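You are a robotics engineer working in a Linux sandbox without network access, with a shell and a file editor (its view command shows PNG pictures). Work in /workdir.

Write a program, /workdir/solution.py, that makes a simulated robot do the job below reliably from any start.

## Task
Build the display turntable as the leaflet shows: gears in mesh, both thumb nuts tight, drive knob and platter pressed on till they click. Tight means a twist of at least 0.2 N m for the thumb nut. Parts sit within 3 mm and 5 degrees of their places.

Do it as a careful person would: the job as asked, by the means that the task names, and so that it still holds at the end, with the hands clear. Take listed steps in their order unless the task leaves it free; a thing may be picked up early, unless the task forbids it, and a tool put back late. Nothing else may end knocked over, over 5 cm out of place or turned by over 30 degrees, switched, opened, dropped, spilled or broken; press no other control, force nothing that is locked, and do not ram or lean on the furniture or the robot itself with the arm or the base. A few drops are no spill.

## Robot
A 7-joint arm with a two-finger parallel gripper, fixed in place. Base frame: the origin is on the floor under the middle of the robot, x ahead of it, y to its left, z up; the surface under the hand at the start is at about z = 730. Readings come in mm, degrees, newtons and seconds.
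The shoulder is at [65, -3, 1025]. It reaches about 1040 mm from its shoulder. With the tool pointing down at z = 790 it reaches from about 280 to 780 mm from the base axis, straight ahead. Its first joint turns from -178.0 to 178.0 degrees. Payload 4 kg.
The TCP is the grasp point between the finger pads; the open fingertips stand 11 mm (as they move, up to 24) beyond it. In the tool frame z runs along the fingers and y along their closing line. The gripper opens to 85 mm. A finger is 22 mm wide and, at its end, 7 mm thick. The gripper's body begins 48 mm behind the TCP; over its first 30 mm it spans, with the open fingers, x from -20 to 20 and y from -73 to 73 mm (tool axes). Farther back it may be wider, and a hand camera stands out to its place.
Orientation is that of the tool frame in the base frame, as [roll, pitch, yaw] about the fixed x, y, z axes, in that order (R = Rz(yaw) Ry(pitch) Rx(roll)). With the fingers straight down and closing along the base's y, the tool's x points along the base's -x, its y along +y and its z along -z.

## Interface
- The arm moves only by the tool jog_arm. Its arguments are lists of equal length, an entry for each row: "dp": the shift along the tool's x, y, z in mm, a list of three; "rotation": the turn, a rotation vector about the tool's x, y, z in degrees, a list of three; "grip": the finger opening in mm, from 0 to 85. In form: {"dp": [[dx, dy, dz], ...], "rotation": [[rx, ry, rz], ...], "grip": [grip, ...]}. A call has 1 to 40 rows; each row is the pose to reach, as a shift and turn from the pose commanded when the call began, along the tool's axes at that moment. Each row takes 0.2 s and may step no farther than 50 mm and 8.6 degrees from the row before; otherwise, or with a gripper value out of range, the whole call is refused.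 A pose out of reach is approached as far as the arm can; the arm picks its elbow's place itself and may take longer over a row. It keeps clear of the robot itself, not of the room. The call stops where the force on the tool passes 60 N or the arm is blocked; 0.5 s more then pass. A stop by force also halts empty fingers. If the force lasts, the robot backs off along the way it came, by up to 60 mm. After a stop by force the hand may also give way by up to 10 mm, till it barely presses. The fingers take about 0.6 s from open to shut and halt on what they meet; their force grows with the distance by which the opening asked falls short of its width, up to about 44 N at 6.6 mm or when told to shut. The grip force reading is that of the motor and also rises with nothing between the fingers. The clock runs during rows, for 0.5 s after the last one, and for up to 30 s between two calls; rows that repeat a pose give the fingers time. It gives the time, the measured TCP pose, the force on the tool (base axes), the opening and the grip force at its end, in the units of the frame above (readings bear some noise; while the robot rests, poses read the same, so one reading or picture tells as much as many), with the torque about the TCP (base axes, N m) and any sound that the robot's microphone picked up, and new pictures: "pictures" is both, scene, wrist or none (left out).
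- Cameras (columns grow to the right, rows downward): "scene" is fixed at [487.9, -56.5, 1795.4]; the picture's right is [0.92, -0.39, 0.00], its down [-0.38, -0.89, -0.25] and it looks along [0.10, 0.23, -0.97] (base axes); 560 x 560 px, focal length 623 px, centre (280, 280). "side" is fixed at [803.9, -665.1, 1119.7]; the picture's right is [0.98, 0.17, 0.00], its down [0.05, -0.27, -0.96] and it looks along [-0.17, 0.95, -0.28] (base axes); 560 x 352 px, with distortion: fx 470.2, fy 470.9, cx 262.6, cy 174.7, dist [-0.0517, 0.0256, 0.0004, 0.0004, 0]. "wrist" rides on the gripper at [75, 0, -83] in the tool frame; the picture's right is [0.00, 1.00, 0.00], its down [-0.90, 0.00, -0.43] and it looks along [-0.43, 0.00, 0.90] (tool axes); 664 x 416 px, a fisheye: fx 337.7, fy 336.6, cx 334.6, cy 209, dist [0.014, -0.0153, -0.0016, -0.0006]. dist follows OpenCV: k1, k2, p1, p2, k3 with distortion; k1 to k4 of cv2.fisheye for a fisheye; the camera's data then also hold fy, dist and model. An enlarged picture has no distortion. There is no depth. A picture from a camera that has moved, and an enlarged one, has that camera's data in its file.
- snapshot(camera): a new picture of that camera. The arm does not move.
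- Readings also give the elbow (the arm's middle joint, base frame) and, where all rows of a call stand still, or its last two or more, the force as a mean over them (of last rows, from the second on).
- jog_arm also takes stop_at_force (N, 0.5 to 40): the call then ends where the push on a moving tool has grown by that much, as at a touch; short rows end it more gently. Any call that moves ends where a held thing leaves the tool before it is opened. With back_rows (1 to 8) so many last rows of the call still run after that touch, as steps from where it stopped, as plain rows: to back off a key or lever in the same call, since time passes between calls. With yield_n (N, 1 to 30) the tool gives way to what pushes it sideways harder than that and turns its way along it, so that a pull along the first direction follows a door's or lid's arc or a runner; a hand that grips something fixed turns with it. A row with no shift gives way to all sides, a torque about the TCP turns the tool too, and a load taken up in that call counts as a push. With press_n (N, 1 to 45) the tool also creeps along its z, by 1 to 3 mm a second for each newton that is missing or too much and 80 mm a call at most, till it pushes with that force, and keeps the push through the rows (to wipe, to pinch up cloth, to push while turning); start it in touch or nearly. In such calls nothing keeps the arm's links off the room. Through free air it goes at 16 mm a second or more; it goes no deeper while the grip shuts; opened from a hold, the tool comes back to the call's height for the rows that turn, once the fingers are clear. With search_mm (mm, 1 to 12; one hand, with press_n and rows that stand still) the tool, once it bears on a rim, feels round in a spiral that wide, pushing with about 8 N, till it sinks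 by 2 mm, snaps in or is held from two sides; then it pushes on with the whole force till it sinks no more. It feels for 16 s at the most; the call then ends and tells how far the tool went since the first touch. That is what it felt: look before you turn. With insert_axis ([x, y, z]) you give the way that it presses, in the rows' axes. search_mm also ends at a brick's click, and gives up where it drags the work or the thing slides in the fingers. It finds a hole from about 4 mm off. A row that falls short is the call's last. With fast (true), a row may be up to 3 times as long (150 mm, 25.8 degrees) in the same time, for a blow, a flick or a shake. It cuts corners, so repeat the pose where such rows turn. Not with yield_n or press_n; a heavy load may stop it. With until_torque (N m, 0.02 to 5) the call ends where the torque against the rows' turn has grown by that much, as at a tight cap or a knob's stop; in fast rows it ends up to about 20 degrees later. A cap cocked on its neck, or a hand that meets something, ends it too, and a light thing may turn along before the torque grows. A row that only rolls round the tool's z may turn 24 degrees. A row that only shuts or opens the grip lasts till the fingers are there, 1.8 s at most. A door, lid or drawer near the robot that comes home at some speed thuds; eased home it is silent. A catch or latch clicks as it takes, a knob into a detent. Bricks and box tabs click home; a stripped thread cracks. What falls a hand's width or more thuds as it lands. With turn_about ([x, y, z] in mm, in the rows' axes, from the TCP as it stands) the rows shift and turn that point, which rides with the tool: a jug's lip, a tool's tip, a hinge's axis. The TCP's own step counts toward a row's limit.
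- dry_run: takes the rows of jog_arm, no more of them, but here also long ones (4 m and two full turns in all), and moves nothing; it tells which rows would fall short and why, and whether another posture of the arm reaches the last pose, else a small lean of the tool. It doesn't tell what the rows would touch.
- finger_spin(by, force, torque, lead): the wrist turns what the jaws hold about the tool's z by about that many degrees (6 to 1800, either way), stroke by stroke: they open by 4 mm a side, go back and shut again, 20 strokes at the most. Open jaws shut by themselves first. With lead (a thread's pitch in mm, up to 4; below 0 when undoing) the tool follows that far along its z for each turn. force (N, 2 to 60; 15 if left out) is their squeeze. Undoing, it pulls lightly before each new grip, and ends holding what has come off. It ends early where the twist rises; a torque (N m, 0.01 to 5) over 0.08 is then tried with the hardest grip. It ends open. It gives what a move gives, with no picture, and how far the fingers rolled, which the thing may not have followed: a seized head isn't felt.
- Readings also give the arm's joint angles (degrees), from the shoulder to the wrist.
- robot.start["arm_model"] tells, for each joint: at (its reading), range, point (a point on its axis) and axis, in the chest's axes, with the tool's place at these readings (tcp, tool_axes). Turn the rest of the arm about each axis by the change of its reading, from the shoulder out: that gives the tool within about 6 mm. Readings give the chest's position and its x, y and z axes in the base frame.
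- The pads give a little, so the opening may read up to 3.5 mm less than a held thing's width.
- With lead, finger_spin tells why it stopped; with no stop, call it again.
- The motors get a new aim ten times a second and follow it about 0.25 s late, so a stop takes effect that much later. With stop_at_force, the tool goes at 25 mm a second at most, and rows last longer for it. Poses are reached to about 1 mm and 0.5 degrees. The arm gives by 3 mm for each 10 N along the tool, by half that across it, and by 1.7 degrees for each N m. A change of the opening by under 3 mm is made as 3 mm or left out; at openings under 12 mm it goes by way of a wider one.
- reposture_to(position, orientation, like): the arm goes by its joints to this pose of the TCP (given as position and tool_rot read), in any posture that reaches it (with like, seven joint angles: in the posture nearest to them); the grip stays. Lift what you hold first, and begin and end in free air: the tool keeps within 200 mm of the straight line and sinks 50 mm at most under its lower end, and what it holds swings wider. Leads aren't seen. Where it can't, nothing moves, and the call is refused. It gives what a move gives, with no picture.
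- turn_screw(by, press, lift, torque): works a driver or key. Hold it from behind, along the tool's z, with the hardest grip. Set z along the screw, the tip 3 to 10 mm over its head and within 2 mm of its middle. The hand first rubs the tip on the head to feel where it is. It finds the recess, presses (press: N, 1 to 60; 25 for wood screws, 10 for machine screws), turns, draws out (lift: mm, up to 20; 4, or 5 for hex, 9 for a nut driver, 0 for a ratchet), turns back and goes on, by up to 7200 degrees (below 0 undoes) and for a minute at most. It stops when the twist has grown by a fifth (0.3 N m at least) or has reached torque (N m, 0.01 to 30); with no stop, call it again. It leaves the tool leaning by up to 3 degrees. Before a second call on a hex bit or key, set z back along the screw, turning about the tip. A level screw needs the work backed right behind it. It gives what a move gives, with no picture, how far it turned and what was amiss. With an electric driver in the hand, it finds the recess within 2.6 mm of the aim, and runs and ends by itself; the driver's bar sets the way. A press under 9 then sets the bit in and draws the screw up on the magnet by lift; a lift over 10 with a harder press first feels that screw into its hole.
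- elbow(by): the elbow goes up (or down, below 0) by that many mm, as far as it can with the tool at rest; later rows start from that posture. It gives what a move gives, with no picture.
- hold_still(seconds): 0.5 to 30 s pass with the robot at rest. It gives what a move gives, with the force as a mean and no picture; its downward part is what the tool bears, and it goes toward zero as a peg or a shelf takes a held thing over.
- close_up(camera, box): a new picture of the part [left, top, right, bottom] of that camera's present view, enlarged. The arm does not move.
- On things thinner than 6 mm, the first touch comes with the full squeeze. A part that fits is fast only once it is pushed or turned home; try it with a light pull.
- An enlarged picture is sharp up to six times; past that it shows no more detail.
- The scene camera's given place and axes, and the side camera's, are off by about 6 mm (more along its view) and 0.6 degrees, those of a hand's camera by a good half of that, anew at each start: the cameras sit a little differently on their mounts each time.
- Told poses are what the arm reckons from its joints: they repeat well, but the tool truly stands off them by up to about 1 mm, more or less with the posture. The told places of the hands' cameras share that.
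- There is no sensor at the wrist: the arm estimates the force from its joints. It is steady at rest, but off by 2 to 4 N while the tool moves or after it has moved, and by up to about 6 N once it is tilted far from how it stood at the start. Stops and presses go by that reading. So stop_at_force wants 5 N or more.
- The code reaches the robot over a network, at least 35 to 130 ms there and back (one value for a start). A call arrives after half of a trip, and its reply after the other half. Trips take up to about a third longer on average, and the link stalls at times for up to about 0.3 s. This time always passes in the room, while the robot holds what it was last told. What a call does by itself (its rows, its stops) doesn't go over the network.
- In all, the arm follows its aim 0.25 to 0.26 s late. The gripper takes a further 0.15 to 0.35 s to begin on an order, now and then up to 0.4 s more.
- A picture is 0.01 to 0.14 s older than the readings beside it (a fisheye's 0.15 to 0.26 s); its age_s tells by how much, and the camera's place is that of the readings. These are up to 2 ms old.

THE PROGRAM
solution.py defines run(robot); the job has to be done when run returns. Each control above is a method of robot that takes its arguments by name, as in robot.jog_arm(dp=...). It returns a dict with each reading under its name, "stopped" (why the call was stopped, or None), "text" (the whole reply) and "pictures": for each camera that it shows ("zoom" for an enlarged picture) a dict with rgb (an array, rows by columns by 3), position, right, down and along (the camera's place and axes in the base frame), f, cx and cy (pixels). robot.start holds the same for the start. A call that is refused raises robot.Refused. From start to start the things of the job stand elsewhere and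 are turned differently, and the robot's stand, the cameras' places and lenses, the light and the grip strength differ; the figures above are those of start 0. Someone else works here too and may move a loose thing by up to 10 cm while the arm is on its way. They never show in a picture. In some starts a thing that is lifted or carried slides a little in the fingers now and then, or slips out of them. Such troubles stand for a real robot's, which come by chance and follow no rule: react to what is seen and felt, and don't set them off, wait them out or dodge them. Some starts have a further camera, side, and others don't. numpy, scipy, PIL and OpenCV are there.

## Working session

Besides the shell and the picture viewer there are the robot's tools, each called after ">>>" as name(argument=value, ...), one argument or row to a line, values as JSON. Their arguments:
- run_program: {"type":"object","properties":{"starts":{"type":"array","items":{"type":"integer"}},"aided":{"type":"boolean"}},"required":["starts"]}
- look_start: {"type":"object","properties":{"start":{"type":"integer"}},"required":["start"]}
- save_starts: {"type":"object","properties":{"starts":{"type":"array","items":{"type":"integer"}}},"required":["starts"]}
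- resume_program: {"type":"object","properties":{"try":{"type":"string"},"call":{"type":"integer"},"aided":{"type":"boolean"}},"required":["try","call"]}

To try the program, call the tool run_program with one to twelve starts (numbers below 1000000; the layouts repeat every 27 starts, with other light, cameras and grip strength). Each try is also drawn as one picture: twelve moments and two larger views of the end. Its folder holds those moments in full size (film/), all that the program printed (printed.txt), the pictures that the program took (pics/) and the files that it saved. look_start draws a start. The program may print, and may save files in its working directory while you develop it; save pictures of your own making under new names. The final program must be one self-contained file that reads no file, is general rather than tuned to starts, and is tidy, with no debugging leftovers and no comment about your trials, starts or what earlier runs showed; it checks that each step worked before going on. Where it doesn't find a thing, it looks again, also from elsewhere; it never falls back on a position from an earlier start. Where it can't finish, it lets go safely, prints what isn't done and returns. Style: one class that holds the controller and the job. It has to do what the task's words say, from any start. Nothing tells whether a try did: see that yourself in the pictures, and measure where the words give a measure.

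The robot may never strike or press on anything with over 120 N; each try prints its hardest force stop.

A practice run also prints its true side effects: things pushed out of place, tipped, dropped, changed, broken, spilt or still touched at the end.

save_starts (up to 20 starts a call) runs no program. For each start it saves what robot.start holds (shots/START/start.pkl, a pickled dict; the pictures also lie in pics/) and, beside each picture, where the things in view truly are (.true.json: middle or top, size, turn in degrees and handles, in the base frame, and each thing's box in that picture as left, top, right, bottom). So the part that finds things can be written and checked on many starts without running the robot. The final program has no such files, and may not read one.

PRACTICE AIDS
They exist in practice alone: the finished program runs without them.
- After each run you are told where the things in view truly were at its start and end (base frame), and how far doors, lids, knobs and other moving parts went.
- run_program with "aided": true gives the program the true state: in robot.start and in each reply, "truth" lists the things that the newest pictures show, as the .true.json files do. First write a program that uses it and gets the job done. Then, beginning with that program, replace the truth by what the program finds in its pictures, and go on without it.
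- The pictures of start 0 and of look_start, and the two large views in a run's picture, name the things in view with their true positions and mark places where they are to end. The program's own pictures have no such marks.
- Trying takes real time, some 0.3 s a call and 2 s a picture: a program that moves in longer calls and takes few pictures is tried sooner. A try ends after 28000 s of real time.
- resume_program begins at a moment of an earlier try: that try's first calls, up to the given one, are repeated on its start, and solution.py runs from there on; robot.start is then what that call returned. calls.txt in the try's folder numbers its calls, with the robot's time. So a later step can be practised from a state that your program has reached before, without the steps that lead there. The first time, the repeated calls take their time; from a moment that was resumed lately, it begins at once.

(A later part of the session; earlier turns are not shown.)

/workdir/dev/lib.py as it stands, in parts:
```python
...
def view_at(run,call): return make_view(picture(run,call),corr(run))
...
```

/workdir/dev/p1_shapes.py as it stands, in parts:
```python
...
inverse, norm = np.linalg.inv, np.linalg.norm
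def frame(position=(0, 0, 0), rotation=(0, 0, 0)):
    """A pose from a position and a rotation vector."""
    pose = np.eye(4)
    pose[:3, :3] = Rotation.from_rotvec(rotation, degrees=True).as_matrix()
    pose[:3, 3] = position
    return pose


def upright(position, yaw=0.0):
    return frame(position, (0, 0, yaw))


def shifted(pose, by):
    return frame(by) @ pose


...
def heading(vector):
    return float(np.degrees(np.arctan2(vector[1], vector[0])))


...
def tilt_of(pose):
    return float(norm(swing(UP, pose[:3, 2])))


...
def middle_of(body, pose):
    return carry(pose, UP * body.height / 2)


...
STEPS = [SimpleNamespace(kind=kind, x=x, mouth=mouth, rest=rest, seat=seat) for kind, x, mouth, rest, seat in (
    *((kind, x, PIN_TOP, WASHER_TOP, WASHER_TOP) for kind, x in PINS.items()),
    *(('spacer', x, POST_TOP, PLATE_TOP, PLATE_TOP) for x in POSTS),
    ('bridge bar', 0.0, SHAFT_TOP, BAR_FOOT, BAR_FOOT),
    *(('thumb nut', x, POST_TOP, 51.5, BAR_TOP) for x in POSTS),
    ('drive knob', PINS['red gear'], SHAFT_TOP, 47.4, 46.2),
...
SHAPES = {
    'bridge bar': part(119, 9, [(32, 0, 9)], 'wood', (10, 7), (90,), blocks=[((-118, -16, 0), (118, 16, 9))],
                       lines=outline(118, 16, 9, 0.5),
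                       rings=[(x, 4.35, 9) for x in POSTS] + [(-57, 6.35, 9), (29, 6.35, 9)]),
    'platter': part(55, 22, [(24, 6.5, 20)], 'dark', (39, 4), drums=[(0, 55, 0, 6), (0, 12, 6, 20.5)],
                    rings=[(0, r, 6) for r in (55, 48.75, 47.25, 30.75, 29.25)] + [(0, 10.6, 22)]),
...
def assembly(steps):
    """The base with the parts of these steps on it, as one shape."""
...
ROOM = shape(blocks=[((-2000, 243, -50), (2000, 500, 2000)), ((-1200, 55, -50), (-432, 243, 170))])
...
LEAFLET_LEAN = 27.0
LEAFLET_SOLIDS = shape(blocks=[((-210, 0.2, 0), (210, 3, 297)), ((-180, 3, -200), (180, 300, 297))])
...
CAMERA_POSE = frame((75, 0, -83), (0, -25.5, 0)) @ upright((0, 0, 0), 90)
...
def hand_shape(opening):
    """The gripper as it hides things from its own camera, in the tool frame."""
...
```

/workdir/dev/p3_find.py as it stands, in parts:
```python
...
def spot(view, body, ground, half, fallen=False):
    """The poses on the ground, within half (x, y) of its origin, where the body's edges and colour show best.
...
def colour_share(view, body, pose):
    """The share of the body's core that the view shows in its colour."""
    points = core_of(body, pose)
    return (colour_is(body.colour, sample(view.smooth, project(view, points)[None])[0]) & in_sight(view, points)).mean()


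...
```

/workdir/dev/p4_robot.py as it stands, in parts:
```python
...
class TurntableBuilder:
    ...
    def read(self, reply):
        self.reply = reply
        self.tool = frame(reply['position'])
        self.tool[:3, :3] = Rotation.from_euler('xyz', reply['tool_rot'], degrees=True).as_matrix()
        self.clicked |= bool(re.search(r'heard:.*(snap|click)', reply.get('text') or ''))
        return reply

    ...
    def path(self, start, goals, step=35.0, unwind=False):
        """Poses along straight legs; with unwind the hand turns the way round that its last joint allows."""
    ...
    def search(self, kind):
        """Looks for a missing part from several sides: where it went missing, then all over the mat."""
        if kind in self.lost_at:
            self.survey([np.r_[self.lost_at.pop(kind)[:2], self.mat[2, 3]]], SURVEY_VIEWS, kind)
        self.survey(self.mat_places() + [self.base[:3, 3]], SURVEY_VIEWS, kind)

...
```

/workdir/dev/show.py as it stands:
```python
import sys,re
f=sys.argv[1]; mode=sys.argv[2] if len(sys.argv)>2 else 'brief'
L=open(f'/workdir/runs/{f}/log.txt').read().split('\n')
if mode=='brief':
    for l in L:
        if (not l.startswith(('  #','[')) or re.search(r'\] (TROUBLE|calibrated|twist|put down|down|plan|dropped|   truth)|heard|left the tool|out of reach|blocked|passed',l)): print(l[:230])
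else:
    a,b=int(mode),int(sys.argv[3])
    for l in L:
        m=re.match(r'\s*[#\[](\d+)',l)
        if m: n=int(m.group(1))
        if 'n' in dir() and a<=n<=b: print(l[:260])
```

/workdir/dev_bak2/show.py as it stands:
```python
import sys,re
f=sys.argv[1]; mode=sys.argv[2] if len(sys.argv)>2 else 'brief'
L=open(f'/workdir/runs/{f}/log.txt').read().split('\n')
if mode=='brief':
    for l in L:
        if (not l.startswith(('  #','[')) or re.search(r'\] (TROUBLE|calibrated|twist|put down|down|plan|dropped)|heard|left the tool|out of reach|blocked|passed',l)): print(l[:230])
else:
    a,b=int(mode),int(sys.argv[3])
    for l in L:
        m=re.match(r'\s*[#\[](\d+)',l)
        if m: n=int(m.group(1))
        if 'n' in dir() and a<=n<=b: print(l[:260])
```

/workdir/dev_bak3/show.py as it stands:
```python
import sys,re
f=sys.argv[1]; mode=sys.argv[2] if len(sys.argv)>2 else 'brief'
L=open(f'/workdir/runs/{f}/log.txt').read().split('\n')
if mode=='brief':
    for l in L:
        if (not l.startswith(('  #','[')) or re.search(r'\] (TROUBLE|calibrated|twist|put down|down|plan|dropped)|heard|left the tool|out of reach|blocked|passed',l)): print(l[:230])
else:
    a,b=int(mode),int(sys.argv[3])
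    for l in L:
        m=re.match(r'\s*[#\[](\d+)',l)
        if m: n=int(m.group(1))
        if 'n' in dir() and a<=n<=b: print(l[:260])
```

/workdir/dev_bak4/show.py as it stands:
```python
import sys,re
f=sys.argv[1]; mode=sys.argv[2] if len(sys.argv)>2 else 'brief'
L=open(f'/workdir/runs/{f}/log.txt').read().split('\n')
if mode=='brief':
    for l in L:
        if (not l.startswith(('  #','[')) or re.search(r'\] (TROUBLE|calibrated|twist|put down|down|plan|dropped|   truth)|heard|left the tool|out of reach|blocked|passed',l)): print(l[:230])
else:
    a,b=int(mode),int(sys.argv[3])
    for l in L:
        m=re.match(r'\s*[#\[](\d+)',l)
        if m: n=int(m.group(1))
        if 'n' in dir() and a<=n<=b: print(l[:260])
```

```bash
cd /workdir; python3 dev/show.py 031_start9 184 296 | grep -v "^  #" | cut -c1-200; cat dev/pic.py
```

```text
[185]    truth thumb nut [706.0, -223.0, 738.0] tilt 0 on base [269.0, 86.0, 5.0]
[185]    truth thumb nut [557.0, 157.0, 744.0] tilt 90 on base [-113.0, -58.0, 11.0]
[186] TROUBLE the thumb nut has slipped out of the fingers
[189] part thumb nut <(609.78 148.34 788.72 | yaw -89.32 tip 1.57 -3.76) sup 0.33 n 112> 1.00 0.33
[191] part thumb nut <(618.14 151.73 780.43 | yaw -89.27 tip 0.00 0.00) sup 0.32 n 114> 1.00 0.32
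[193] candidate thumb nut <(559.43 156.90 729.91 | yaw -90.09 tip -3.07 3.31) sup 0.57 n 97> 0.57
[194] part thumb nut <(556.40 156.75 741.86 | yaw -90.22 tip -7.85 4.67) sup 0.59 n 152> 0.92 0.59
[195] glance 1 <(672.30 -43.79 815.48 | yaw -91.08 tip 55.24 -0.31) sup 0.80 n 94> [666.0, -44.0, 814.0] 105.37 0.50
[196] glance 1 <(681.38 -23.92 774.36 | yaw -88.55 tip 54.43 -0.31) sup 0.81 n 95> [688.0, -24.0, 776.0] 71.79 1.00
[197] glance 1 <(681.45 -30.97 774.13 | yaw -88.64 tip 54.45 -0.40) sup 0.81 n 94> [688.0, -31.0, 776.0] 71.87 1.00
[198] glance 1 <(685.57 17.42 773.25 | yaw -53.10 tip -46.78 -32.97) sup 0.51 n 90> [691.0, 21.0, 773.0] 92.70 1.00
[199] glance 1 <(682.37 -95.99 771.99 | yaw 97.70 tip 54.57 -1.56) sup 0.71 n 95> [689.0, -96.0, 774.0] 72.34 1.00
[201] glance 2 <(702.93 -24.98 790.03 | yaw -84.63 tip 47.77 2.92) sup 0.53 n 215> [708.0, -25.0, 794.0] 56.65 1.00
[203] glance 3 <(716.43 -23.16 776.74 | yaw -93.55 tip 36.61 6.27) sup 0.43 n 203> [712.0, -24.0, 772.0] 139.59 0.50
[205] glance 2 <(704.66 -25.58 787.26 | yaw -83.10 tip 44.71 4.30) sup 0.58 n 212> [710.0, -25.0, 791.0] 51.62 1.00
[207] glance 3 <(718.87 -28.35 801.51 | yaw -89.84 tip -57.29 -0.15) sup 0.52 n 170> [712.0, -28.0, 802.0] 89.62 1.00
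[209] glance 4 <(714.90 -24.74 789.81 | yaw -87.19 tip 57.14 2.45) sup 0.65 n 133> [721.0, -24.0, 790.0] 86.62 0.71
[211] candidate thumb nut <(552.99 158.56 736.01 | yaw -89.97 tip 2.92 1.34) sup 0.65 n 113> 0.65
[212] part thumb nut <(554.65 159.19 749.41 | yaw -89.84 tip 7.62 2.75) sup 0.52 n 167> 0.83 0.52
[213] glance 1 <(611.99 -48.71 799.73 | yaw -82.64 tip -32.50 -2.58) sup 0.42 n 121> [608.0, -49.0, 805.0] 34.68 1.00
[214] glance 1 <(609.84 160.95 776.00 | yaw -177.28 tip 1.36 -56.75) sup 0.57 n 90> [610.0, 167.0, 775.0] 97.76 0.71
[215] glance 1 <(415.75 127.77 742.36 | yaw 82.35 tip -45.84 -0.19) sup 0.53 n 90> [411.0, 128.0, 746.0] 53.13 1.00
[216] glance 1 <(417.04 125.51 744.10 | yaw 82.31 tip -45.73 -0.17) sup 0.52 n 90> [412.0, 125.0, 748.0] 52.95 1.00
[217] glance 1 <(416.48 131.12 743.38 | yaw 82.28 tip -45.82 -0.10) sup 0.54 n 90> [411.0, 131.0, 747.0] 53.10 1.00
[219] glance 2 <(615.08 155.47 737.81 | yaw -178.90 tip 0.25 -57.10) sup 0.00 n 0> [615.0, 162.0, 737.0] 94.79 0.08
[221] glance 2 <(422.52 113.01 786.89 | yaw 83.55 tip 0.73 20.29) sup 0.35 n 173> [423.0, 115.0, 793.0] 20.75 0.00
[224] glance 1 <(675.37 192.08 790.54 | yaw -87.76 tip 55.42 0.91) sup 0.68 n 92> [682.0, 192.0, 792.0] 75.33 1.00
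[225] glance 1 <(693.97 174.25 761.53 | yaw 92.19 tip 54.67 0.18) sup 0.64 n 83> [688.0, 174.0, 760.0] 107.41 1.00
[226] glance 1 <(417.15 44.26 770.97 | yaw 112.57 tip -48.09 -0.05) sup 0.63 n 92> [423.0, 44.0, 767.0] 122.92 1.00
[227] glance 1 <(418.60 88.05 772.94 | yaw 111.81 tip -48.89 -0.19) sup 0.53 n 90> [424.0, 88.0, 770.0] 121.43 1.00
[228] glance 1 <(429.91 97.59 767.05 | yaw 86.03 tip -47.79 -0.21) sup 0.58 n 93> [424.0, 98.0, 771.0] 56.52 1.00
[230] glance 2 <(714.15 191.60 773.77 | yaw -95.28 tip -56.22 7.46) sup 0.68 n 271> [708.0, 192.0, 775.0] 81.81 0.88
[232] glance 3 <(701.27 217.13 804.98 | yaw -85.02 tip 53.38 7.39) sup 0.64 n 230> [707.0, 218.0, 807.0] 70.15 1.00
[234] glance 4 <(700.92 218.54 790.74 | yaw -74.35 tip 52.05 16.83) sup 0.63 n 276> [707.0, 220.0, 793.0] 72.70 1.00
[236] glance 2 <(705.46 177.01 796.04 | yaw -3.13 tip 18.44 -32.18) sup 0.62 n 341> [703.0, 181.0, 791.0] 139.66 1.00
[238] glance 3 <(704.44 185.69 780.00 | yaw 22.51 tip 48.74 -20.16) sup 0.70 n 198> [710.0, 183.0, 783.0] 67.01 0.96
[240] glance 4 <(716.05 193.32 793.41 | yaw 119.99 tip 54.47 10.41) sup 0.62 n 319> [710.0, 192.0, 792.0] 104.56 1.00
[242] candidate thumb nut <(402.57 250.96 732.06 | yaw -90.00 tip -4.88 0.00) sup 0.65 n 57> 0.65
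[243] part thumb nut <(398.03 247.18 730.71 | yaw -90.00 tip 0.00 0.00) sup 0.21 n 34> 0.29 0.00
[244] glance 1 <(702.32 -91.33 792.05 | yaw -89.88 tip 57.16 0.12) sup 0.62 n 90> [696.0, -91.0, 792.0] 93.93 1.00
[245] glance 1 <(692.27 -51.01 795.74 | yaw -90.00 tip 57.29 0.00) sup 0.68 n 94> [686.0, -51.0, 796.0] 90.46 0.50
[246] glance 1 <(692.13 -13.08 791.00 | yaw -89.99 tip 57.30 0.01) sup 0.65 n 93> [686.0, -13.0, 791.0] 90.19 0.50
[247] glance 1 <(634.16 116.87 803.77 | yaw 91.87 tip -56.64 -0.34) sup 0.63 n 87> [641.0, 117.0, 803.0] 98.68 1.00
[248] glance 1 <(637.96 78.79 827.48 | yaw 90.78 tip -56.62 -0.89) sup 0.61 n 84> [644.0, 79.0, 826.0] 98.75 0.92
[250] glance 2 <(695.23 -48.20 757.76 | yaw -90.10 tip 57.18 -0.10) sup 0.63 n 181> [689.0, -48.0, 757.0] 93.71 0.50
[252] glance 3 <(695.72 -40.15 764.70 | yaw -89.95 tip 57.29 0.05) sup 0.65 n 188> [689.0, -40.0, 765.0] 90.96 0.50
[254] glance 4 <(695.51 -38.97 767.22 | yaw -90.01 tip -56.95 0.01) sup 0.71 n 182> [689.0, -39.0, 768.0] 83.73 0.50
[256] glance 2 <(698.28 -24.03 764.65 | yaw -90.21 tip 56.57 0.26) sup 0.64 n 175> [705.0, -24.0, 766.0] 80.85 0.88
[258] glance 3 <(689.10 -51.97 757.15 | yaw -90.16 tip 56.89 0.20) sup 0.53 n 180> [696.0, -52.0, 758.0] 83.14 0.92
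[260] glance 4 <(698.07 -31.97 802.46 | yaw -88.26 tip -57.09 -1.02) sup 0.43 n 251> [705.0, -32.0, 802.0] 94.79 1.00
[263] glance 1 <(702.73 176.72 746.56 | yaw -96.80 tip 52.59 0.14) sup 0.64 n 74> [697.0, 177.0, 744.0] 113.38 0.50
[264] glance 1 <(584.77 68.94 793.68 | yaw 90.71 tip 57.13 0.73) sup 0.73 n 90> [591.0, 69.0, 794.0] 85.71 1.00
[265] glance 1 <(670.94 14.05 788.12 | yaw -83.56 tip 52.58 -2.45) sup 0.66 n 92> [677.0, 14.0, 791.0] 66.75 1.00
[266] glance 1 <(422.58 207.28 753.15 | yaw 82.61 tip -46.83 -0.14) sup 0.54 n 92> [417.0, 207.0, 757.0] 54.82 1.00
[267] glance 1 <(422.47 212.45 753.01 | yaw 82.59 tip -46.82 -0.12) sup 0.55 n 92> [417.0, 212.0, 757.0] 54.80 1.00
[269] glance 2 <(599.27 48.77 780.70 | yaw 91.23 tip 57.02 2.57) sup 0.55 n 186> [593.0, 48.0, 780.0] 95.01 1.00
[271] glance 3 <(599.83 45.45 753.89 | yaw 90.13 tip 57.27 0.54) sup 0.52 n 186> [593.0, 45.0, 754.0] 91.52 0.92
[273] glance 4 <(589.38 25.40 771.59 | yaw 54.47 tip -47.80 15.94) sup 0.49 n 273> [595.0, 24.0, 768.0] 118.42 0.92
[275] glance 2 <(656.03 18.60 799.93 | yaw -83.52 tip -0.83 -3.84) sup 0.54 n 243> [656.0, 18.0, 806.0] 3.93 1.00
[277] glance 3 <(644.72 16.64 835.40 | yaw -101.94 tip -53.94 -0.04) sup 0.65 n 252> [651.0, 17.0, 833.0] 109.69 1.00
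[279] glance 4 <(649.51 15.46 785.93 | yaw -87.53 tip 55.25 -3.08) sup 0.67 n 320> [643.0, 16.0, 784.0] 105.03 1.00
[281] candidate thumb nut <(648.22 518.47 732.13 | yaw -90.00 tip 0.00 8.71) sup 0.58 n 118> 0.58
[282] part thumb nut <(648.21 518.48 732.19 | yaw -90.00 tip 0.00 8.71) sup 0.34 n 118> 1.00 0.34
[283] glance 1 <(654.74 466.41 754.64 | yaw 6.48 tip -1.80 55.49) sup 0.55 n 160> [655.0, 473.0, 756.0] 75.69 1.00
[284] glance 1 <(612.54 560.80 760.96 | yaw -2.47 tip -2.08 43.70) sup 0.47 n 92> [612.0, 566.0, 765.0] 49.78 0.79
[285] glance 1 <(733.03 241.99 736.72 | yaw -169.53 tip 0.27 -54.44) sup 0.59 n 93> [733.0, 248.0, 735.0] 108.17 1.00
[286] glance 1 <(735.49 246.99 751.54 | yaw 179.28 tip 0.32 -54.34) sup 0.60 n 93> [735.0, 253.0, 749.0] 108.47 1.00
[287] glance 1 <(658.60 495.02 768.23 | yaw 7.15 tip -3.27 50.06) sup 0.70 n 93> [658.0, 501.0, 771.0] 61.12 1.00
[289] glance 2 <(647.64 517.23 733.23 | yaw 2.33 tip -0.08 55.39) sup 0.61 n 245> [648.0, 524.0, 735.0] 75.20 1.00
[291] glance 3 <(652.57 519.59 723.41 | yaw 5.94 tip 4.52 -56.47) sup 0.61 n 322> [652.0, 526.0, 722.0] 98.63 1.00
[293] glance 4 <(646.95 518.45 747.07 | yaw 2.01 tip -2.53 54.68) sup 0.75 n 183> [647.0, 525.0, 749.0] 72.81 1.00
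[293] plan thumb nut (706.19 -222.75 732.83 | yaw -90.12 tip 0.00 0.00) (706.19 -222.75 759.52 | yaw -64.01 tip -0.00 -0.00) 0 15.32 42
[295] part thumb nut <(706.18 -222.94 732.89 | yaw -90.12 tip 0.00 0.00) sup 0.87 n 116> 1.00 0.87
[296]    truth thumb nut [706.0, -223.0, 738.0] tilt 0 on base [269.0, 86.0, 5.0]
"""pic.py RUN cols size call call ... -> /tmp/m.png"""
import sys,glob,os,json,numpy as np
from PIL import Image
def mapping(run):
    d=f'/workdir/runs/{run}'
    calls=[int(l.split()[0]) for l in open(d+'/calls.txt') if l.split()[-1] in('snapshot','close_up')]
    files=sorted((f for f in glob.glob(d+'/pics/*.png') if not os.path.basename(f).startswith('000')),key=lambda f:int(os.path.basename(f).split('_')[0]))
    return dict(zip(calls,files)),len(calls),len(files)
def picture(run,call):
    f=mapping(run)[0][call]; p=json.load(open(f[:-4]+'.json')); p['rgb']=np.array(Image.open(f).convert('RGB')); return p
if __name__=='__main__':
    from mont import mont
    m,a,b=mapping(sys.argv[1]); print(a,b)
    mont([m[int(c)] for c in sys.argv[4:]],'/tmp/m.png',int(sys.argv[2]),int(sys.argv[3]))
```

```bash
cd /workdir; python3 dev/pic.py 031_start9 3 520 192 194 210 212 195 293 283 287 280
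```

```text
511 511Traceback (most recent call last):
  File "/workdir/dev/pic.py", line 14, in <module>
    mont([m[int(c)] for c in sys.argv[4:]],'/tmp/m.png',int(sys.argv[2]),int(sys.argv[3]))
          ~^^^^^^^^
KeyError: 192
```

View /tmp/m.png

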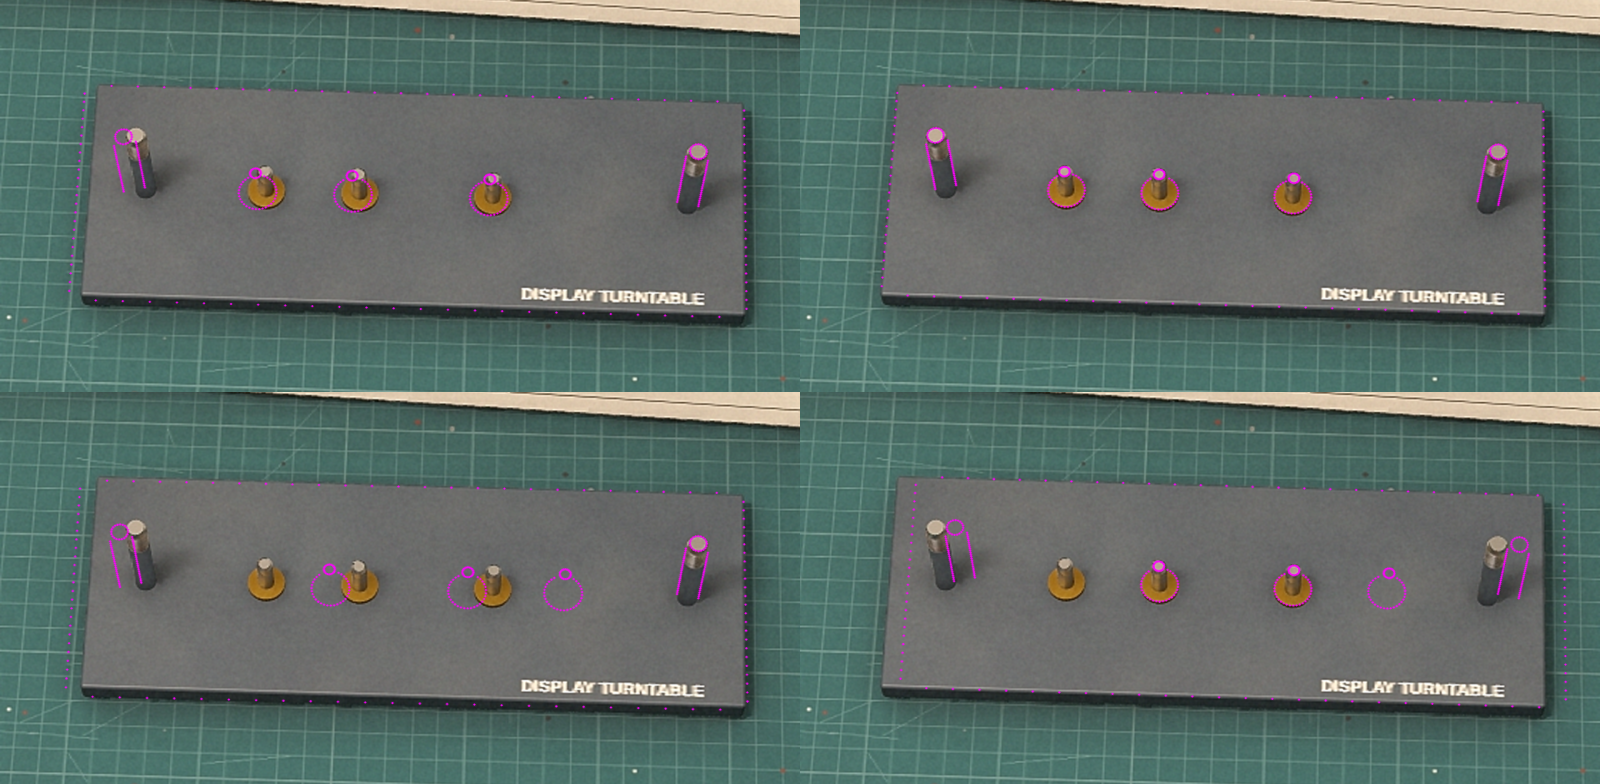

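```bash
cd /workdir; python3 dev/pic.py 031_start9 3 520 193 194 211 212 195 293 283 287 281
```

```text
511 511
```

View /tmp/m.png

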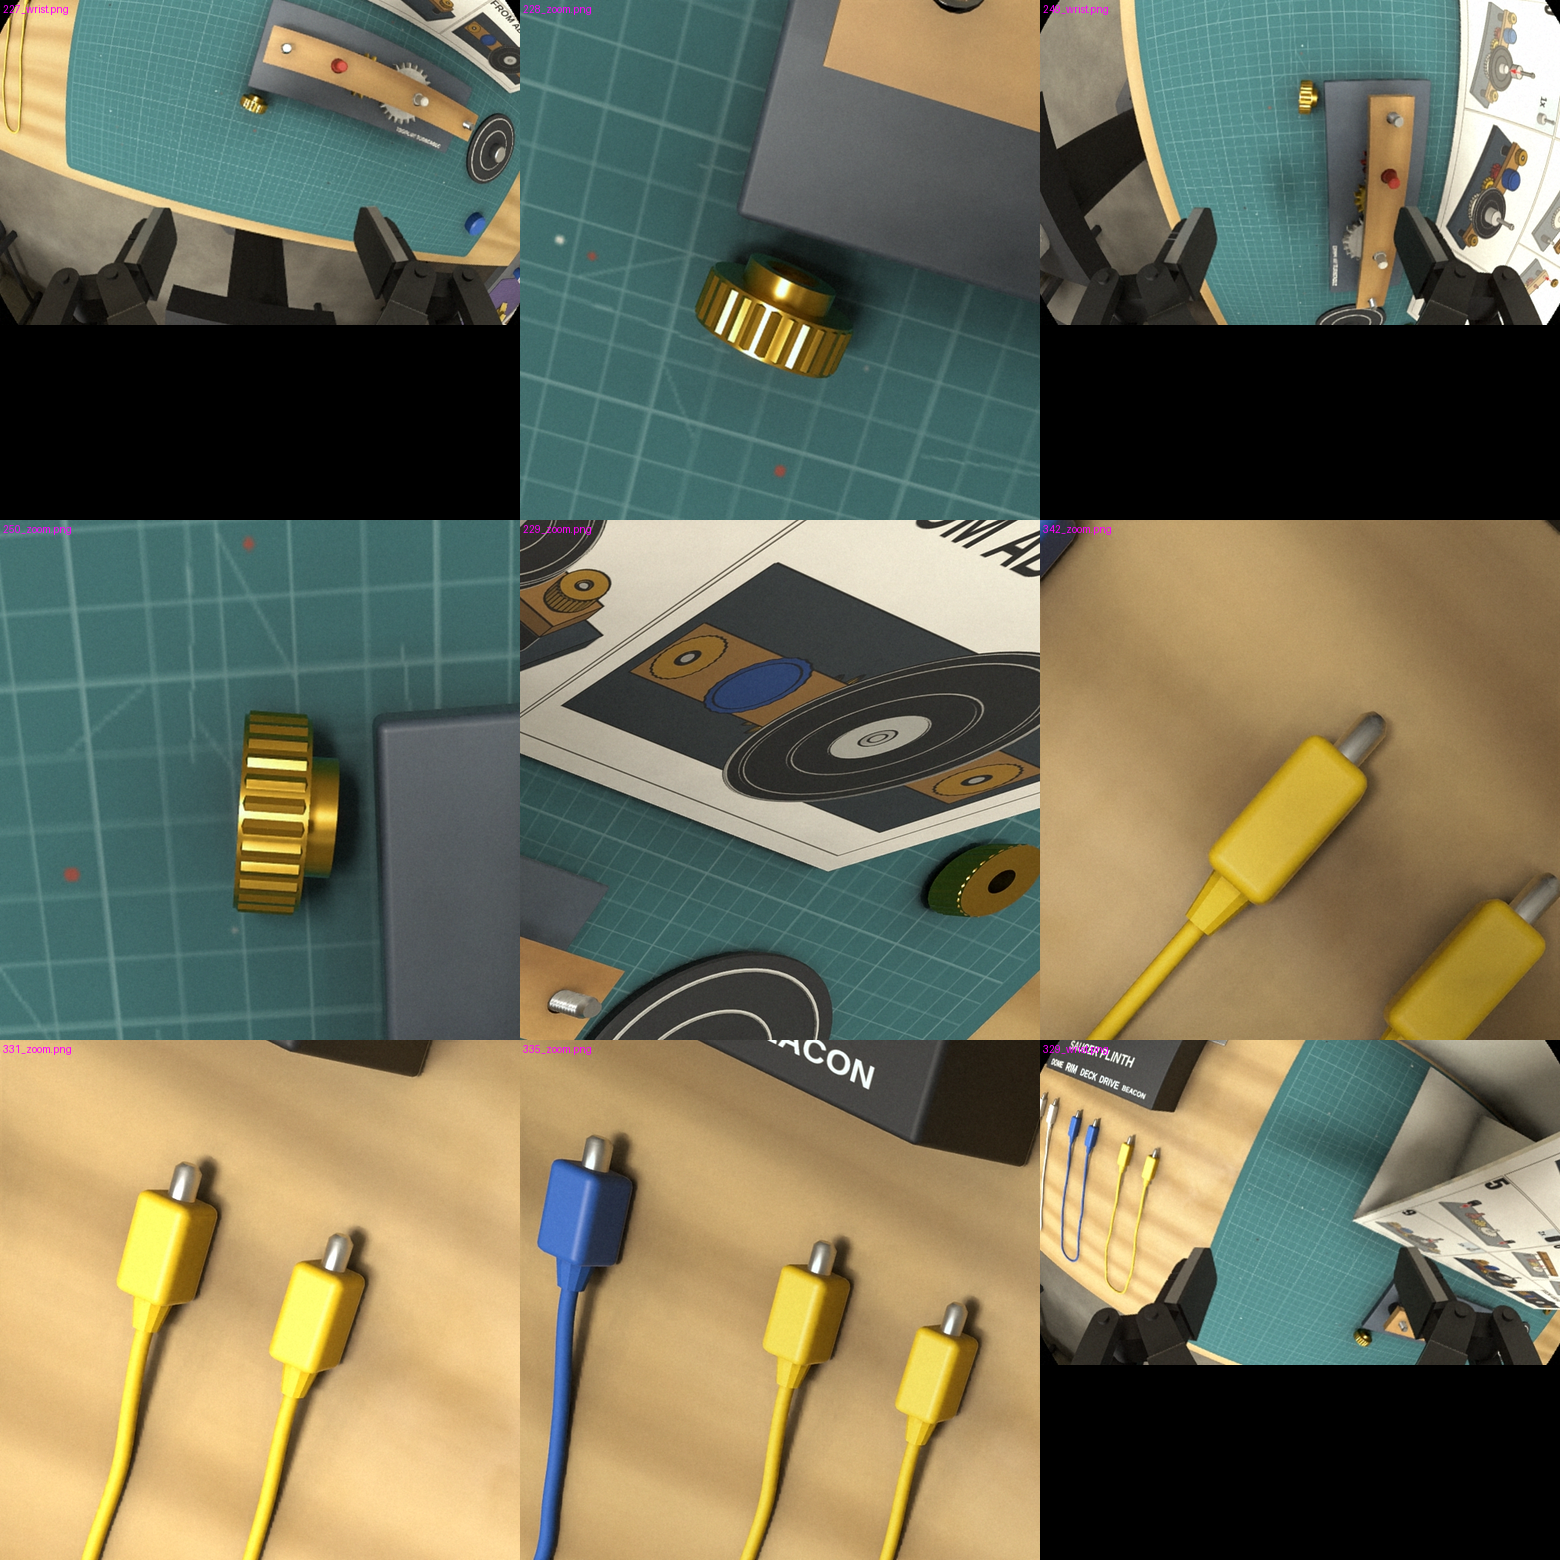

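```bash
cd /workdir; cat dev/resume.py; cat dev/res.sh; cat dev/lib.py; cat dev/t11.py
```

```text
RUN, K = '024_start6', 4
def restore(robot):
    import json, pickle, glob
    L = open(f'/workdir/runs/{RUN}/log.txt').read()
    shots = pickle.load(open('/workdir/shots/19/start.pkl', 'rb'))
    robot.start.setdefault('arm_model', shots['arm_model'])
    robot.start.setdefault('pictures', {})
    b = TurntableBuilder(_Spy(robot))
    b.lenses = {c: {**json.load(open(f'/workdir/runs/{RUN}/pics/000_{c}.json')), 'rgb': cv2.imread(f'/workdir/runs/{RUN}/pics/000_{c}.png')[..., ::-1].copy()} for c in ('wrist', 'scene')}
    P = r'\((\S+) (\S+) (\S+) \| yaw (\S+) .*?\)'
    def pose(g): return upright([float(x) for x in g[:3]], float(g[3]))
    g = re.search(r'calibrated ' + P + r' (\[.*?\]) ' + P, L).groups()
    b.corrections['wrist'], b.base = frame([float(x) for x in g[:3]], eval(g[4])), pose(g[5:])
    guess = pose(re.findall(r'find base scene <' + P, L)[-1])
    b.mat = shifted(pose(re.findall(r'bench ' + P, L)[-1]), (b.base - guess)[:3, 3]); b.mat[2, 3] = b.base[2, 3]
    b.leaflet = pose(re.search(r'\] leaflet <' + P, L).groups())
    b.fitted, b.done, b.grip = STEPS[:K], STEPS[:K], min(85.0, robot.start["opening"])
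    return b
def run(robot):
    b = restore(robot)
    b.survey(b.mat_places(), SURVEY_VIEWS[:1])
    for step in STEPS[K:K + COUNT]:
        b.carry_out(step)
COUNT = 2
#!/bin/bash
# res.sh RUN K COUNT [extra]
cd /workdir; sed -i "s/^RUN, K = .*/RUN, K = '$1', $2/; s/^COUNT = .*/COUNT = $3/" dev/resume.py
sed 's/^DROP = .*/DROP = ()/' dev/inject2.py > /tmp/inj.py; shift 3; dev/mk.sh /tmp/inj.py dev/resume.py "$@"
import json,glob,pickle,sys,time
import numpy as np
_src=''.join(open(f'/workdir/dev/{f}').read() for f in ('p1_shapes.py','p2_vision.py','p3_find.py') if glob.glob(f'/workdir/dev/{f}'))
exec(compile(_src,'lib','exec'))
def start(s): return pickle.load(open(f'/workdir/shots/{s}/start.pkl','rb'))
def truth(s):
    T={}
    for f in glob.glob(f'/workdir/shots/{s}/pics/000_*.true.json'):
        for t in json.load(open(f))['things']: T[(t['name'],tuple(t['centre']))]=t
    return list(T.values())
from PIL import Image
def load(path, corr=np.eye(4)):
    j=json.load(open(path.replace('.png','.json'))); j['rgb']=np.array(Image.open(path).convert('RGB'))
    return make_view(j,corr)
def overlay(v, items, zoom=1):
    im=cv2.resize(v.rgb,None,fx=zoom,fy=zoom,interpolation=cv2.INTER_CUBIC).copy()
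    for body,pose in items:
        e=edge_points(v,body,pose)
        for p in e.pixel: cv2.circle(im,tuple(int(round(c*16)) for c in (p+0.5)*zoom-0.5),16,(255,0,255),-1,cv2.LINE_AA,4)
    return im
def sheet(ims,out,cols=3,size=500):
    ims=[cv2.resize(i,(size,int(size*i.shape[0]/i.shape[1])),interpolation=cv2.INTER_AREA) for i in ims]
    h=max(i.shape[0] for i in ims); M=np.zeros((h*((len(ims)+cols-1)//cols),size*cols,3),np.uint8)
    for k,i in enumerate(ims): M[k//cols*h:k//cols*h+i.shape[0],k%cols*size:(k%cols+1)*size]=i
    Image.fromarray(M).save(out)
import re
from pic import picture
def corr(run):
    m=re.search(r'calibrated \((\S+) (\S+) (\S+) \|.*?\) \[(\S+), (\S+), (\S+)\]',open(f'/workdir/runs/{run}/log.txt').read()); v=[float(x) for x in m.groups()]
    return frame(v[:3],v[3:])
def view_at(run,call): return make_view(picture(run,call),corr(run))
def overlay2(v,body,pose,size=400):
    z=size/v.rgb.shape[1]; im=cv2.resize(v.rgb,None,fx=z,fy=z,interpolation=cv2.INTER_AREA).copy()
    e=edge_points(v,body,pose); match_edges(v,e,0.6); ok=(np.abs(e.offset)<np.maximum(0.25,0.9/e.scale))&(e.strength>2.5)
    for p,k in zip(e.pixel,ok): cv2.circle(im,tuple(int(round(c*16)) for c in (p+0.5)*z-0.5),14,(0,255,0) if k else (255,0,255),-1,cv2.LINE_AA,4)
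    return im
"""benchmark of fit_tumbled on logged glances"""
import sys; sys.path.insert(0,'/workdir/dev')
from lib import *
from multiprocessing import Pool
cv2.setNumThreads(1)
def cases(runs):
    out=[]
    for run in runs:
        L=open(f'/workdir/runs/{run}/log.txt').read().split('\n'); kind=None; k=-1
        g=re.search(r'calibrated .*?\] \((\S+) (\S+) (\S+) \| yaw (\S+)','\n'.join(L)).groups(); base=upright([float(x) for x in g[:3]],float(g[3]))
        for l in L:
            if m:=re.match(r'\[\d+\] dropped (.*?) \((\S+) (\S+)',l): kind,k,c=m.group(1),k+1,None; fresh=True; truths=[]
            elif kind and (m:=re.match(r'\[(\d+)\]    truth .*? (\[.*?\]) tilt (\S+)',l)) and fresh: truths.append((np.array(eval(m.group(2))),eval(m.group(3))))
            elif 'TROUBLE' in l: fresh=False
            elif ' held ' in l: kind=None
            elif kind and (m:=re.match(r'\[(\d+)\] glance',l)) and truths: out.append((run,int(m.group(1)),kind,k,base,truths))
    return out
def one(case):
    run,call,kind,k,base,truths=case; body=SHAPES[kind]; v=view_at(run,call); v.screens=[(assembly(STEPS[:k]),base)]
    rng=np.random.default_rng(call); size=np.array(v.rgb.shape[1::-1])
    for c,tilt in truths:
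        if (np.abs(project(v,c)/size-0.5)<0.2).all():
            if body.lines or (kind=='spacer' and c[2]>752 and not tilt): return None
            sight=unit(v.pose[:3,3]-c); guess=c+sight*rng.uniform(-20,25)+v.pose[:3,:2]@rng.uniform(-10,10,2)
            t=time.time(); s=fit_tumbled([v],body,upright(guess-UP*body.height/2),20)
            d=middle_of(body,s.pose)-c; dt=tilt_of(s.pose)-(tilt or 0)
            if kind=='spacer': dt=min(abs(dt),abs(180-tilt_of(s.pose)-(tilt or 0)))
            return (run,call,kind,tilt,True,round(float(norm(d-sight*(d@sight))),1),round(float(d@sight)),round(dt),round(likeness(v,body,s),2),round(time.time()-t,1))
    if all((np.abs(project(v,c)/size-0.5)>0.45).any() for c,_ in truths) and not body.lines:
        mid=carry(v.pose,(0,0,1)); eye=v.pose[:3,3]; c=eye+(mid-eye)*(750-eye[2])/(mid-eye)[2]
        s=fit_tumbled([v],body,upright(c-UP*body.height/2),20)
        return (run,call,kind,None,False,round(likeness(v,body,s),2))
if __name__=='__main__':
    C=cases(sys.argv[1:])
    with Pool(2) as p: R=[r for r in p.map(one,C,1) if r]
    T=[r for r in R if r[4]]; good=[r for r in T if r[5]<4.5 and abs(r[7])<7 and abs(r[6])<10]
    for r in T:
        if r not in good: print('BAD',r)
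    print(len(good),'of',len(T),'time',np.mean([r[9] for r in T]))
    for kind in SHAPES:
        if any(r[2]==kind for r in R): print(kind,'true',sorted(r[8] for r in good if r[2]==kind),'\n   false',sorted((r[5] for r in R if not r[4] and r[2]==kind),reverse=True)[:12])
```

```bash
cd /workdir; for r in runs/024_* runs/02[5-9]_* runs/031_*; do grep -H -E "glance" $r/log.txt | awk '{print}' | grep -B0 -E "glance [2-4]" | sed -E 's/.*runs\/([^\/]*)\/log.txt:(\[[0-9]+\]) glance ([0-9]).*sup ([0-9.]+) n ([0-9]+)> (.*)/\1 \2 \3 sup \4 n \5 \6/' | awk '$5>0.66'; done
```

```text
024_start0 [71] 2 sup 0.91 n 386 [553.0, 287.0, 784.0] 51.16 1.00
024_start0 [119] 2 sup 0.99 n 258 [675.0, 221.0, 755.0] 0.13 1.00
024_start0 [280] 4 sup 0.72 n 240 [565.0, 356.0, 753.0] 93.60 1.00
024_start0 [342] 3 sup 0.67 n 200 [646.0, 309.0, 751.0] 93.92 1.00
024_start0 [355] 2 sup 0.96 n 198 [434.0, 335.0, 741.0] 89.70 1.00
024_start0 [417] 2 sup 1.00 n 380 [543.0, 266.0, 744.0] 27.00 1.00
024_start0 [431] 2 sup 1.00 n 388 [543.0, 266.0, 744.0] 27.03 1.00
024_start0 [445] 2 sup 1.00 n 388 [543.0, 266.0, 743.0] 26.95 1.00
024_start0 [459] 2 sup 1.00 n 388 [543.0, 266.0, 744.0] 27.03 1.00
024_start0 [473] 2 sup 1.00 n 387 [543.0, 266.0, 744.0] 27.06 1.00
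024_start0 [487] 2 sup 1.00 n 388 [543.0, 266.0, 744.0] 26.99 1.00
024_start2 [109] 2 sup 0.99 n 274 [401.0, 186.0, 751.0] 0.10 1.00
024_start2 [156] 2 sup 0.92 n 323 [292.0, 256.0, 743.0] 110.51 1.00
024_start4 [67] 2 sup 0.91 n 417 [478.0, 169.0, 766.0] 2.99 1.00
024_start4 [126] 2 sup 0.96 n 274 [459.0, 157.0, 750.0] 24.96 1.00
024_start4 [187] 2 sup 0.87 n 313 [480.0, 266.0, 749.0] 125.75 1.00
024_start4 [249] 2 sup 0.93 n 241 [433.0, 231.0, 740.0] 90.50 1.00
024_start4 [326] 4 sup 0.68 n 213 [509.0, 242.0, 760.0] 16.75 0.62
024_start4 [349] 2 sup 0.97 n 198 [449.0, 123.0, 738.0] 90.06 1.00
024_start4 [425] 2 sup 0.99 n 388 [417.0, 264.0, 744.0] 29.92 1.00
024_start4 [440] 2 sup 0.99 n 388 [417.0, 264.0, 744.0] 29.94 1.00
024_start4 [454] 2 sup 0.99 n 388 [417.0, 264.0, 744.0] 29.87 1.00
024_start4 [468] 2 sup 0.99 n 388 [417.0, 264.0, 744.0] 29.93 1.00
024_start4 [482] 2 sup 0.99 n 388 [416.0, 264.0, 744.0] 29.90 1.00
024_start4 [496] 2 sup 0.99 n 388 [417.0, 264.0, 744.0] 29.98 1.00
024_start6 [68] 2 sup 0.67 n 414 [478.0, 370.0, 764.0] 5.72 1.00
024_start6 [88] 2 sup 0.91 n 414 [476.0, 369.0, 765.0] 3.74 1.00
024_start6 [149] 2 sup 1.00 n 258 [528.0, 348.0, 754.0] 0.20 1.00
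024_start6 [279] 2 sup 0.87 n 180 [625.0, 246.0, 740.0] 89.93 1.00
024_start6 [307] 2 sup 0.94 n 218 [625.0, 246.0, 740.0] 88.97 1.00
024_start6 [322] 2 sup 0.94 n 217 [625.0, 247.0, 740.0] 88.64 1.00
024_start6 [336] 2 sup 0.96 n 221 [625.0, 247.0, 741.0] 89.14 1.00
024_start6 [352] 2 sup 0.91 n 182 [625.0, 246.0, 741.0] 90.19 1.00
024_start6 [366] 2 sup 0.99 n 219 [625.0, 247.0, 741.0] 88.72 1.00
025_start2 [342] 2 sup 0.93 n 223 [196.0, 205.0, 666.0] 79.21 1.00
028_start0 [24] 2 sup 1.00 n 158 [367.0, 568.0, 718.0] 99.69 1.00
028_start0 [26] 3 sup 1.00 n 48 [383.0, 583.0, 710.0] 97.37 1.00
028_start0 [29] 4 sup 1.00 n 48 [378.0, 579.0, 713.0] 98.15 1.00
028_start0 [31] 2 sup 1.00 n 155 [414.0, 615.0, 719.0] 99.70 1.00
028_start0 [33] 3 sup 1.00 n 48 [432.0, 634.0, 719.0] 99.83 1.00
028_start0 [35] 4 sup 1.00 n 48 [439.0, 642.0, 720.0] 102.33 1.00
028_start0 [46] 2 sup 1.00 n 387 [543.0, 266.0, 744.0] 27.26 1.00
029_start6 [37] 2 sup 0.85 n 171 [625.0, 247.0, 740.0] 90.15 1.00
029_start6 [54] 4 sup 0.67 n 113 [749.0, 212.0, 741.0] 54.71 0.67
029_start6 [56] 2 sup 0.96 n 49 [589.0, 354.0, 744.0] 1.46 0.00
029_start6 [65] 2 sup 0.99 n 147 [647.0, 210.0, 740.0] 90.49 1.00
031_start10 [429] 2 sup 0.89 n 227 [514.0, 198.0, 750.0] 83.93 1.00
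031_start10 [495] 2 sup 0.92 n 655 [471.0, 241.0, 756.0] 14.35 1.00
031_start7 [404] 2 sup 0.92 n 650 [578.0, 264.0, 756.0] 14.24 1.00
031_start8 [174] 2 sup 0.92 n 47 [521.0, 416.0, 743.0] 1.76 0.00
031_start8 [183] 2 sup 0.98 n 158 [459.0, 180.0, 740.0] 85.19 1.00
031_start9 [230] 2 sup 0.68 n 271 [708.0, 192.0, 775.0] 81.81 0.88
031_start9 [238] 3 sup 0.70 n 198 [710.0, 183.0, 783.0] 67.01 0.96
031_start9 [254] 4 sup 0.71 n 182 [689.0, -39.0, 768.0] 83.73 0.50
031_start9 [279] 4 sup 0.67 n 320 [643.0, 16.0, 784.0] 105.03 1.00
031_start9 [293] 4 sup 0.75 n 183 [647.0, 525.0, 749.0] 72.81 1.00
031_start9 [341] 3 sup 0.73 n 212 [649.0, 523.0, 736.0] 87.31 1.00
031_start9 [343] 4 sup 0.78 n 179 [647.0, 524.0, 734.0] 84.84 1.00
031_start9 [349] 4 sup 0.68 n 282 [646.0, 485.0, 733.0] 74.72 1.00
031_start9 [360] 3 sup 0.75 n 179 [646.0, 523.0, 743.0] 83.48 1.00
031_start9 [376] 3 sup 0.75 n 251 [649.0, 523.0, 736.0] 87.17 1.00
031_start9 [378] 4 sup 0.73 n 181 [648.0, 524.0, 732.0] 86.78 1.00
031_start9 [393] 3 sup 0.69 n 184 [647.0, 486.0, 740.0] 77.11 1.00
031_start9 [404] 2 sup 0.78 n 187 [647.0, 523.0, 740.0] 76.80 1.00
031_start9 [419] 2 sup 0.88 n 173 [646.0, 524.0, 735.0] 87.38 1.00
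031_start9 [421] 3 sup 0.71 n 232 [647.0, 525.0, 741.0] 72.16 1.00
031_start9 [427] 3 sup 0.76 n 184 [648.0, 486.0, 742.0] 78.10 1.00
031_start9 [445] 2 sup 0.73 n 227 [648.0, 485.0, 741.0] 79.61 1.00
031_start9 [464] 4 sup 0.67 n 253 [648.0, 524.0, 741.0] 97.60 1.00
031_start9 [466] 2 sup 0.70 n 236 [648.0, 485.0, 740.0] 75.16 1.00
031_start9 [468] 3 sup 0.77 n 184 [647.0, 486.0, 742.0] 77.74 1.00
031_start9 [483] 2 sup 0.91 n 171 [646.0, 524.0, 736.0] 82.20 1.00
031_start9 [485] 3 sup 0.89 n 175 [647.0, 524.0, 734.0] 83.95 1.00
031_start9 [487] 4 sup 0.69 n 228 [648.0, 526.0, 743.0] 79.33 1.00
031_start9 [496] 2 sup 0.70 n 240 [649.0, 485.0, 735.0] 72.76 1.00
031_start9 [498] 3 sup 0.77 n 189 [647.0, 486.0, 743.0] 76.22 1.00
031_start9 [527] 3 sup 0.70 n 229 [648.0, 525.0, 737.0] 86.67 1.00
031_start9 [529] 4 sup 0.71 n 226 [648.0, 525.0, 739.0] 80.22 1.00
031_start9 [531] 2 sup 0.76 n 229 [663.0, 482.0, 743.0] 79.56 1.00
031_start9 [546] 2 sup 0.68 n 253 [648.0, 523.0, 738.0] 88.39 1.00
031_start9 [551] 4 sup 0.79 n 180 [647.0, 524.0, 731.0] 89.01 1.00
031_start9 [553] 2 sup 0.71 n 189 [662.0, 481.0, 729.0] 81.45 1.00
031_start9 [555] 3 sup 0.82 n 179 [663.0, 482.0, 732.0] 75.64 1.00
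031_start9 [557] 4 sup 0.72 n 280 [662.0, 482.0, 737.0] 68.26 1.00
031_start9 [568] 2 sup 0.68 n 241 [663.0, 481.0, 739.0] 75.23 1.00
031_start9 [570] 3 sup 0.78 n 234 [663.0, 482.0, 732.0] 83.23 1.00
031_start9 [572] 4 sup 0.72 n 282 [662.0, 483.0, 738.0] 80.70 1.00
031_start9 [583] 3 sup 0.74 n 241 [664.0, 481.0, 737.0] 83.56 1.00
031_start9 [585] 4 sup 0.74 n 240 [662.0, 480.0, 750.0] 83.53 1.00
031_start9 [587] 2 sup 0.70 n 241 [647.0, 524.0, 734.0] 85.38 1.00
031_start9 [589] 3 sup 0.67 n 281 [647.0, 526.0, 735.0] 67.50 1.00
031_start9 [591] 4 sup 0.67 n 226 [648.0, 526.0, 741.0] 78.24 1.00
031_start9 [613] 3 sup 0.68 n 172 [365.0, 238.0, 827.0] 104.22 1.00
031_start9 [631] 3 sup 0.72 n 149 [699.0, -76.0, 750.0] 87.79 0.71
031_start9 [635] 2 sup 0.68 n 184 [688.0, -29.0, 762.0] 93.42 0.50
031_start9 [685] 3 sup 0.77 n 128 [652.0, -204.0, 730.0] 77.77 0.00
031_start9 [700] 3 sup 0.81 n 122 [589.0, -133.0, 730.0] 76.39 0.00
031_start9 [755] 2 sup 0.96 n 183 [557.0, 158.0, 745.0] 90.77 1.00
031_start9 [810] 2 sup 0.98 n 203 [581.0, 109.0, 751.0] 0.75 1.00
031_start9 [871] 3 sup 0.91 n 179 [548.0, 104.0, 751.0] 83.77 1.00
```

```bash
cd /workdir; cat > dev/t12.py <<'E'
"""rank of the true fallen part among the candidates in the first search pictures"""
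import sys; sys.path.insert(0,'/workdir/dev')
from lib import *
from pic import mapping
def state(run):
    L=open(f'/workdir/runs/{run}/log.txt').read()
    P = r'\((\S+) (\S+) (\S+) \| yaw (\S+) .*?\)'
    def pose(g): return upright([float(x) for x in g[:3]], float(g[3]))
    g = re.search(r'calibrated ' + P + r' (\[.*?\]) ' + P, L).groups()
    base=pose(g[5:]); guess = pose(re.findall(r'find base scene <' + P, L)[-1])
    mat = shifted(pose(re.findall(r'bench ' + P, L)[-1]), (base - guess)[:3, 3]); mat[2, 3] = base[2, 3]
    return base,mat,pose(re.search(r'\] leaflet <' + P, L).groups())
def view_for(run,call,k):
    base,mat,leaflet=state(run); v=view_at(run,call)
    tool=v.told@inverse(CAMERA_POSE)
    v.screens=[(assembly(STEPS[:k]),base),(LEAFLET_SOLIDS, leaflet @ frame(rotation=(-LEAFLET_LEAN, 0, 0))), (ROOM, mat),(hand_shape(85),tool)]
    return v,base,mat
if __name__=='__main__':
  for call in (193,211):
    v,base,mat=view_for('031_start9',call,6); body=SHAPES['thumb nut']
    g=upright((560,147,mat[2,3]),heading(mat[:3,0]))
    t=time.time(); c=spot(v,body,g,(220,220),True); print(time.time()-t)
    c=[(m,p) for m,p in c if colour_share(v,body,p)>0.4]
    for m,p in c[:10]: print(round(float(m),2),np.round(middle_of(body,p)),round(tilt_of(p)))
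E
python3 dev/t12.py
```

```text
1.5406911373138428
0.66 [694.  33. 746.] 90
0.63 [697. -63. 746.] 90
0.62 [697. -41. 746.] 90
0.62 [697. -30. 746.] 90
0.6 [413.  98. 746.] 90
0.59 [414. 113. 746.] 90
0.56 [414.  40. 746.] 90
0.56 [414.  12. 746.] 90
0.56 [558. 156. 743.] 40
0.56 [414.  66. 746.] 90
1.434464454650879
0.61 [626. 165. 746.] 90
0.59 [412. 113. 746.] 90
0.59 [412.  95. 746.] 90
0.59 [412.  68. 746.] 90
0.58 [699. 154. 746.] 90
0.58 [412. 135. 746.] 90
0.58 [412. 150. 746.] 90
0.57 [601. -27. 746.] 90
0.57 [690. 174. 746.] 90
0.56 [412. 188. 746.] 90
```

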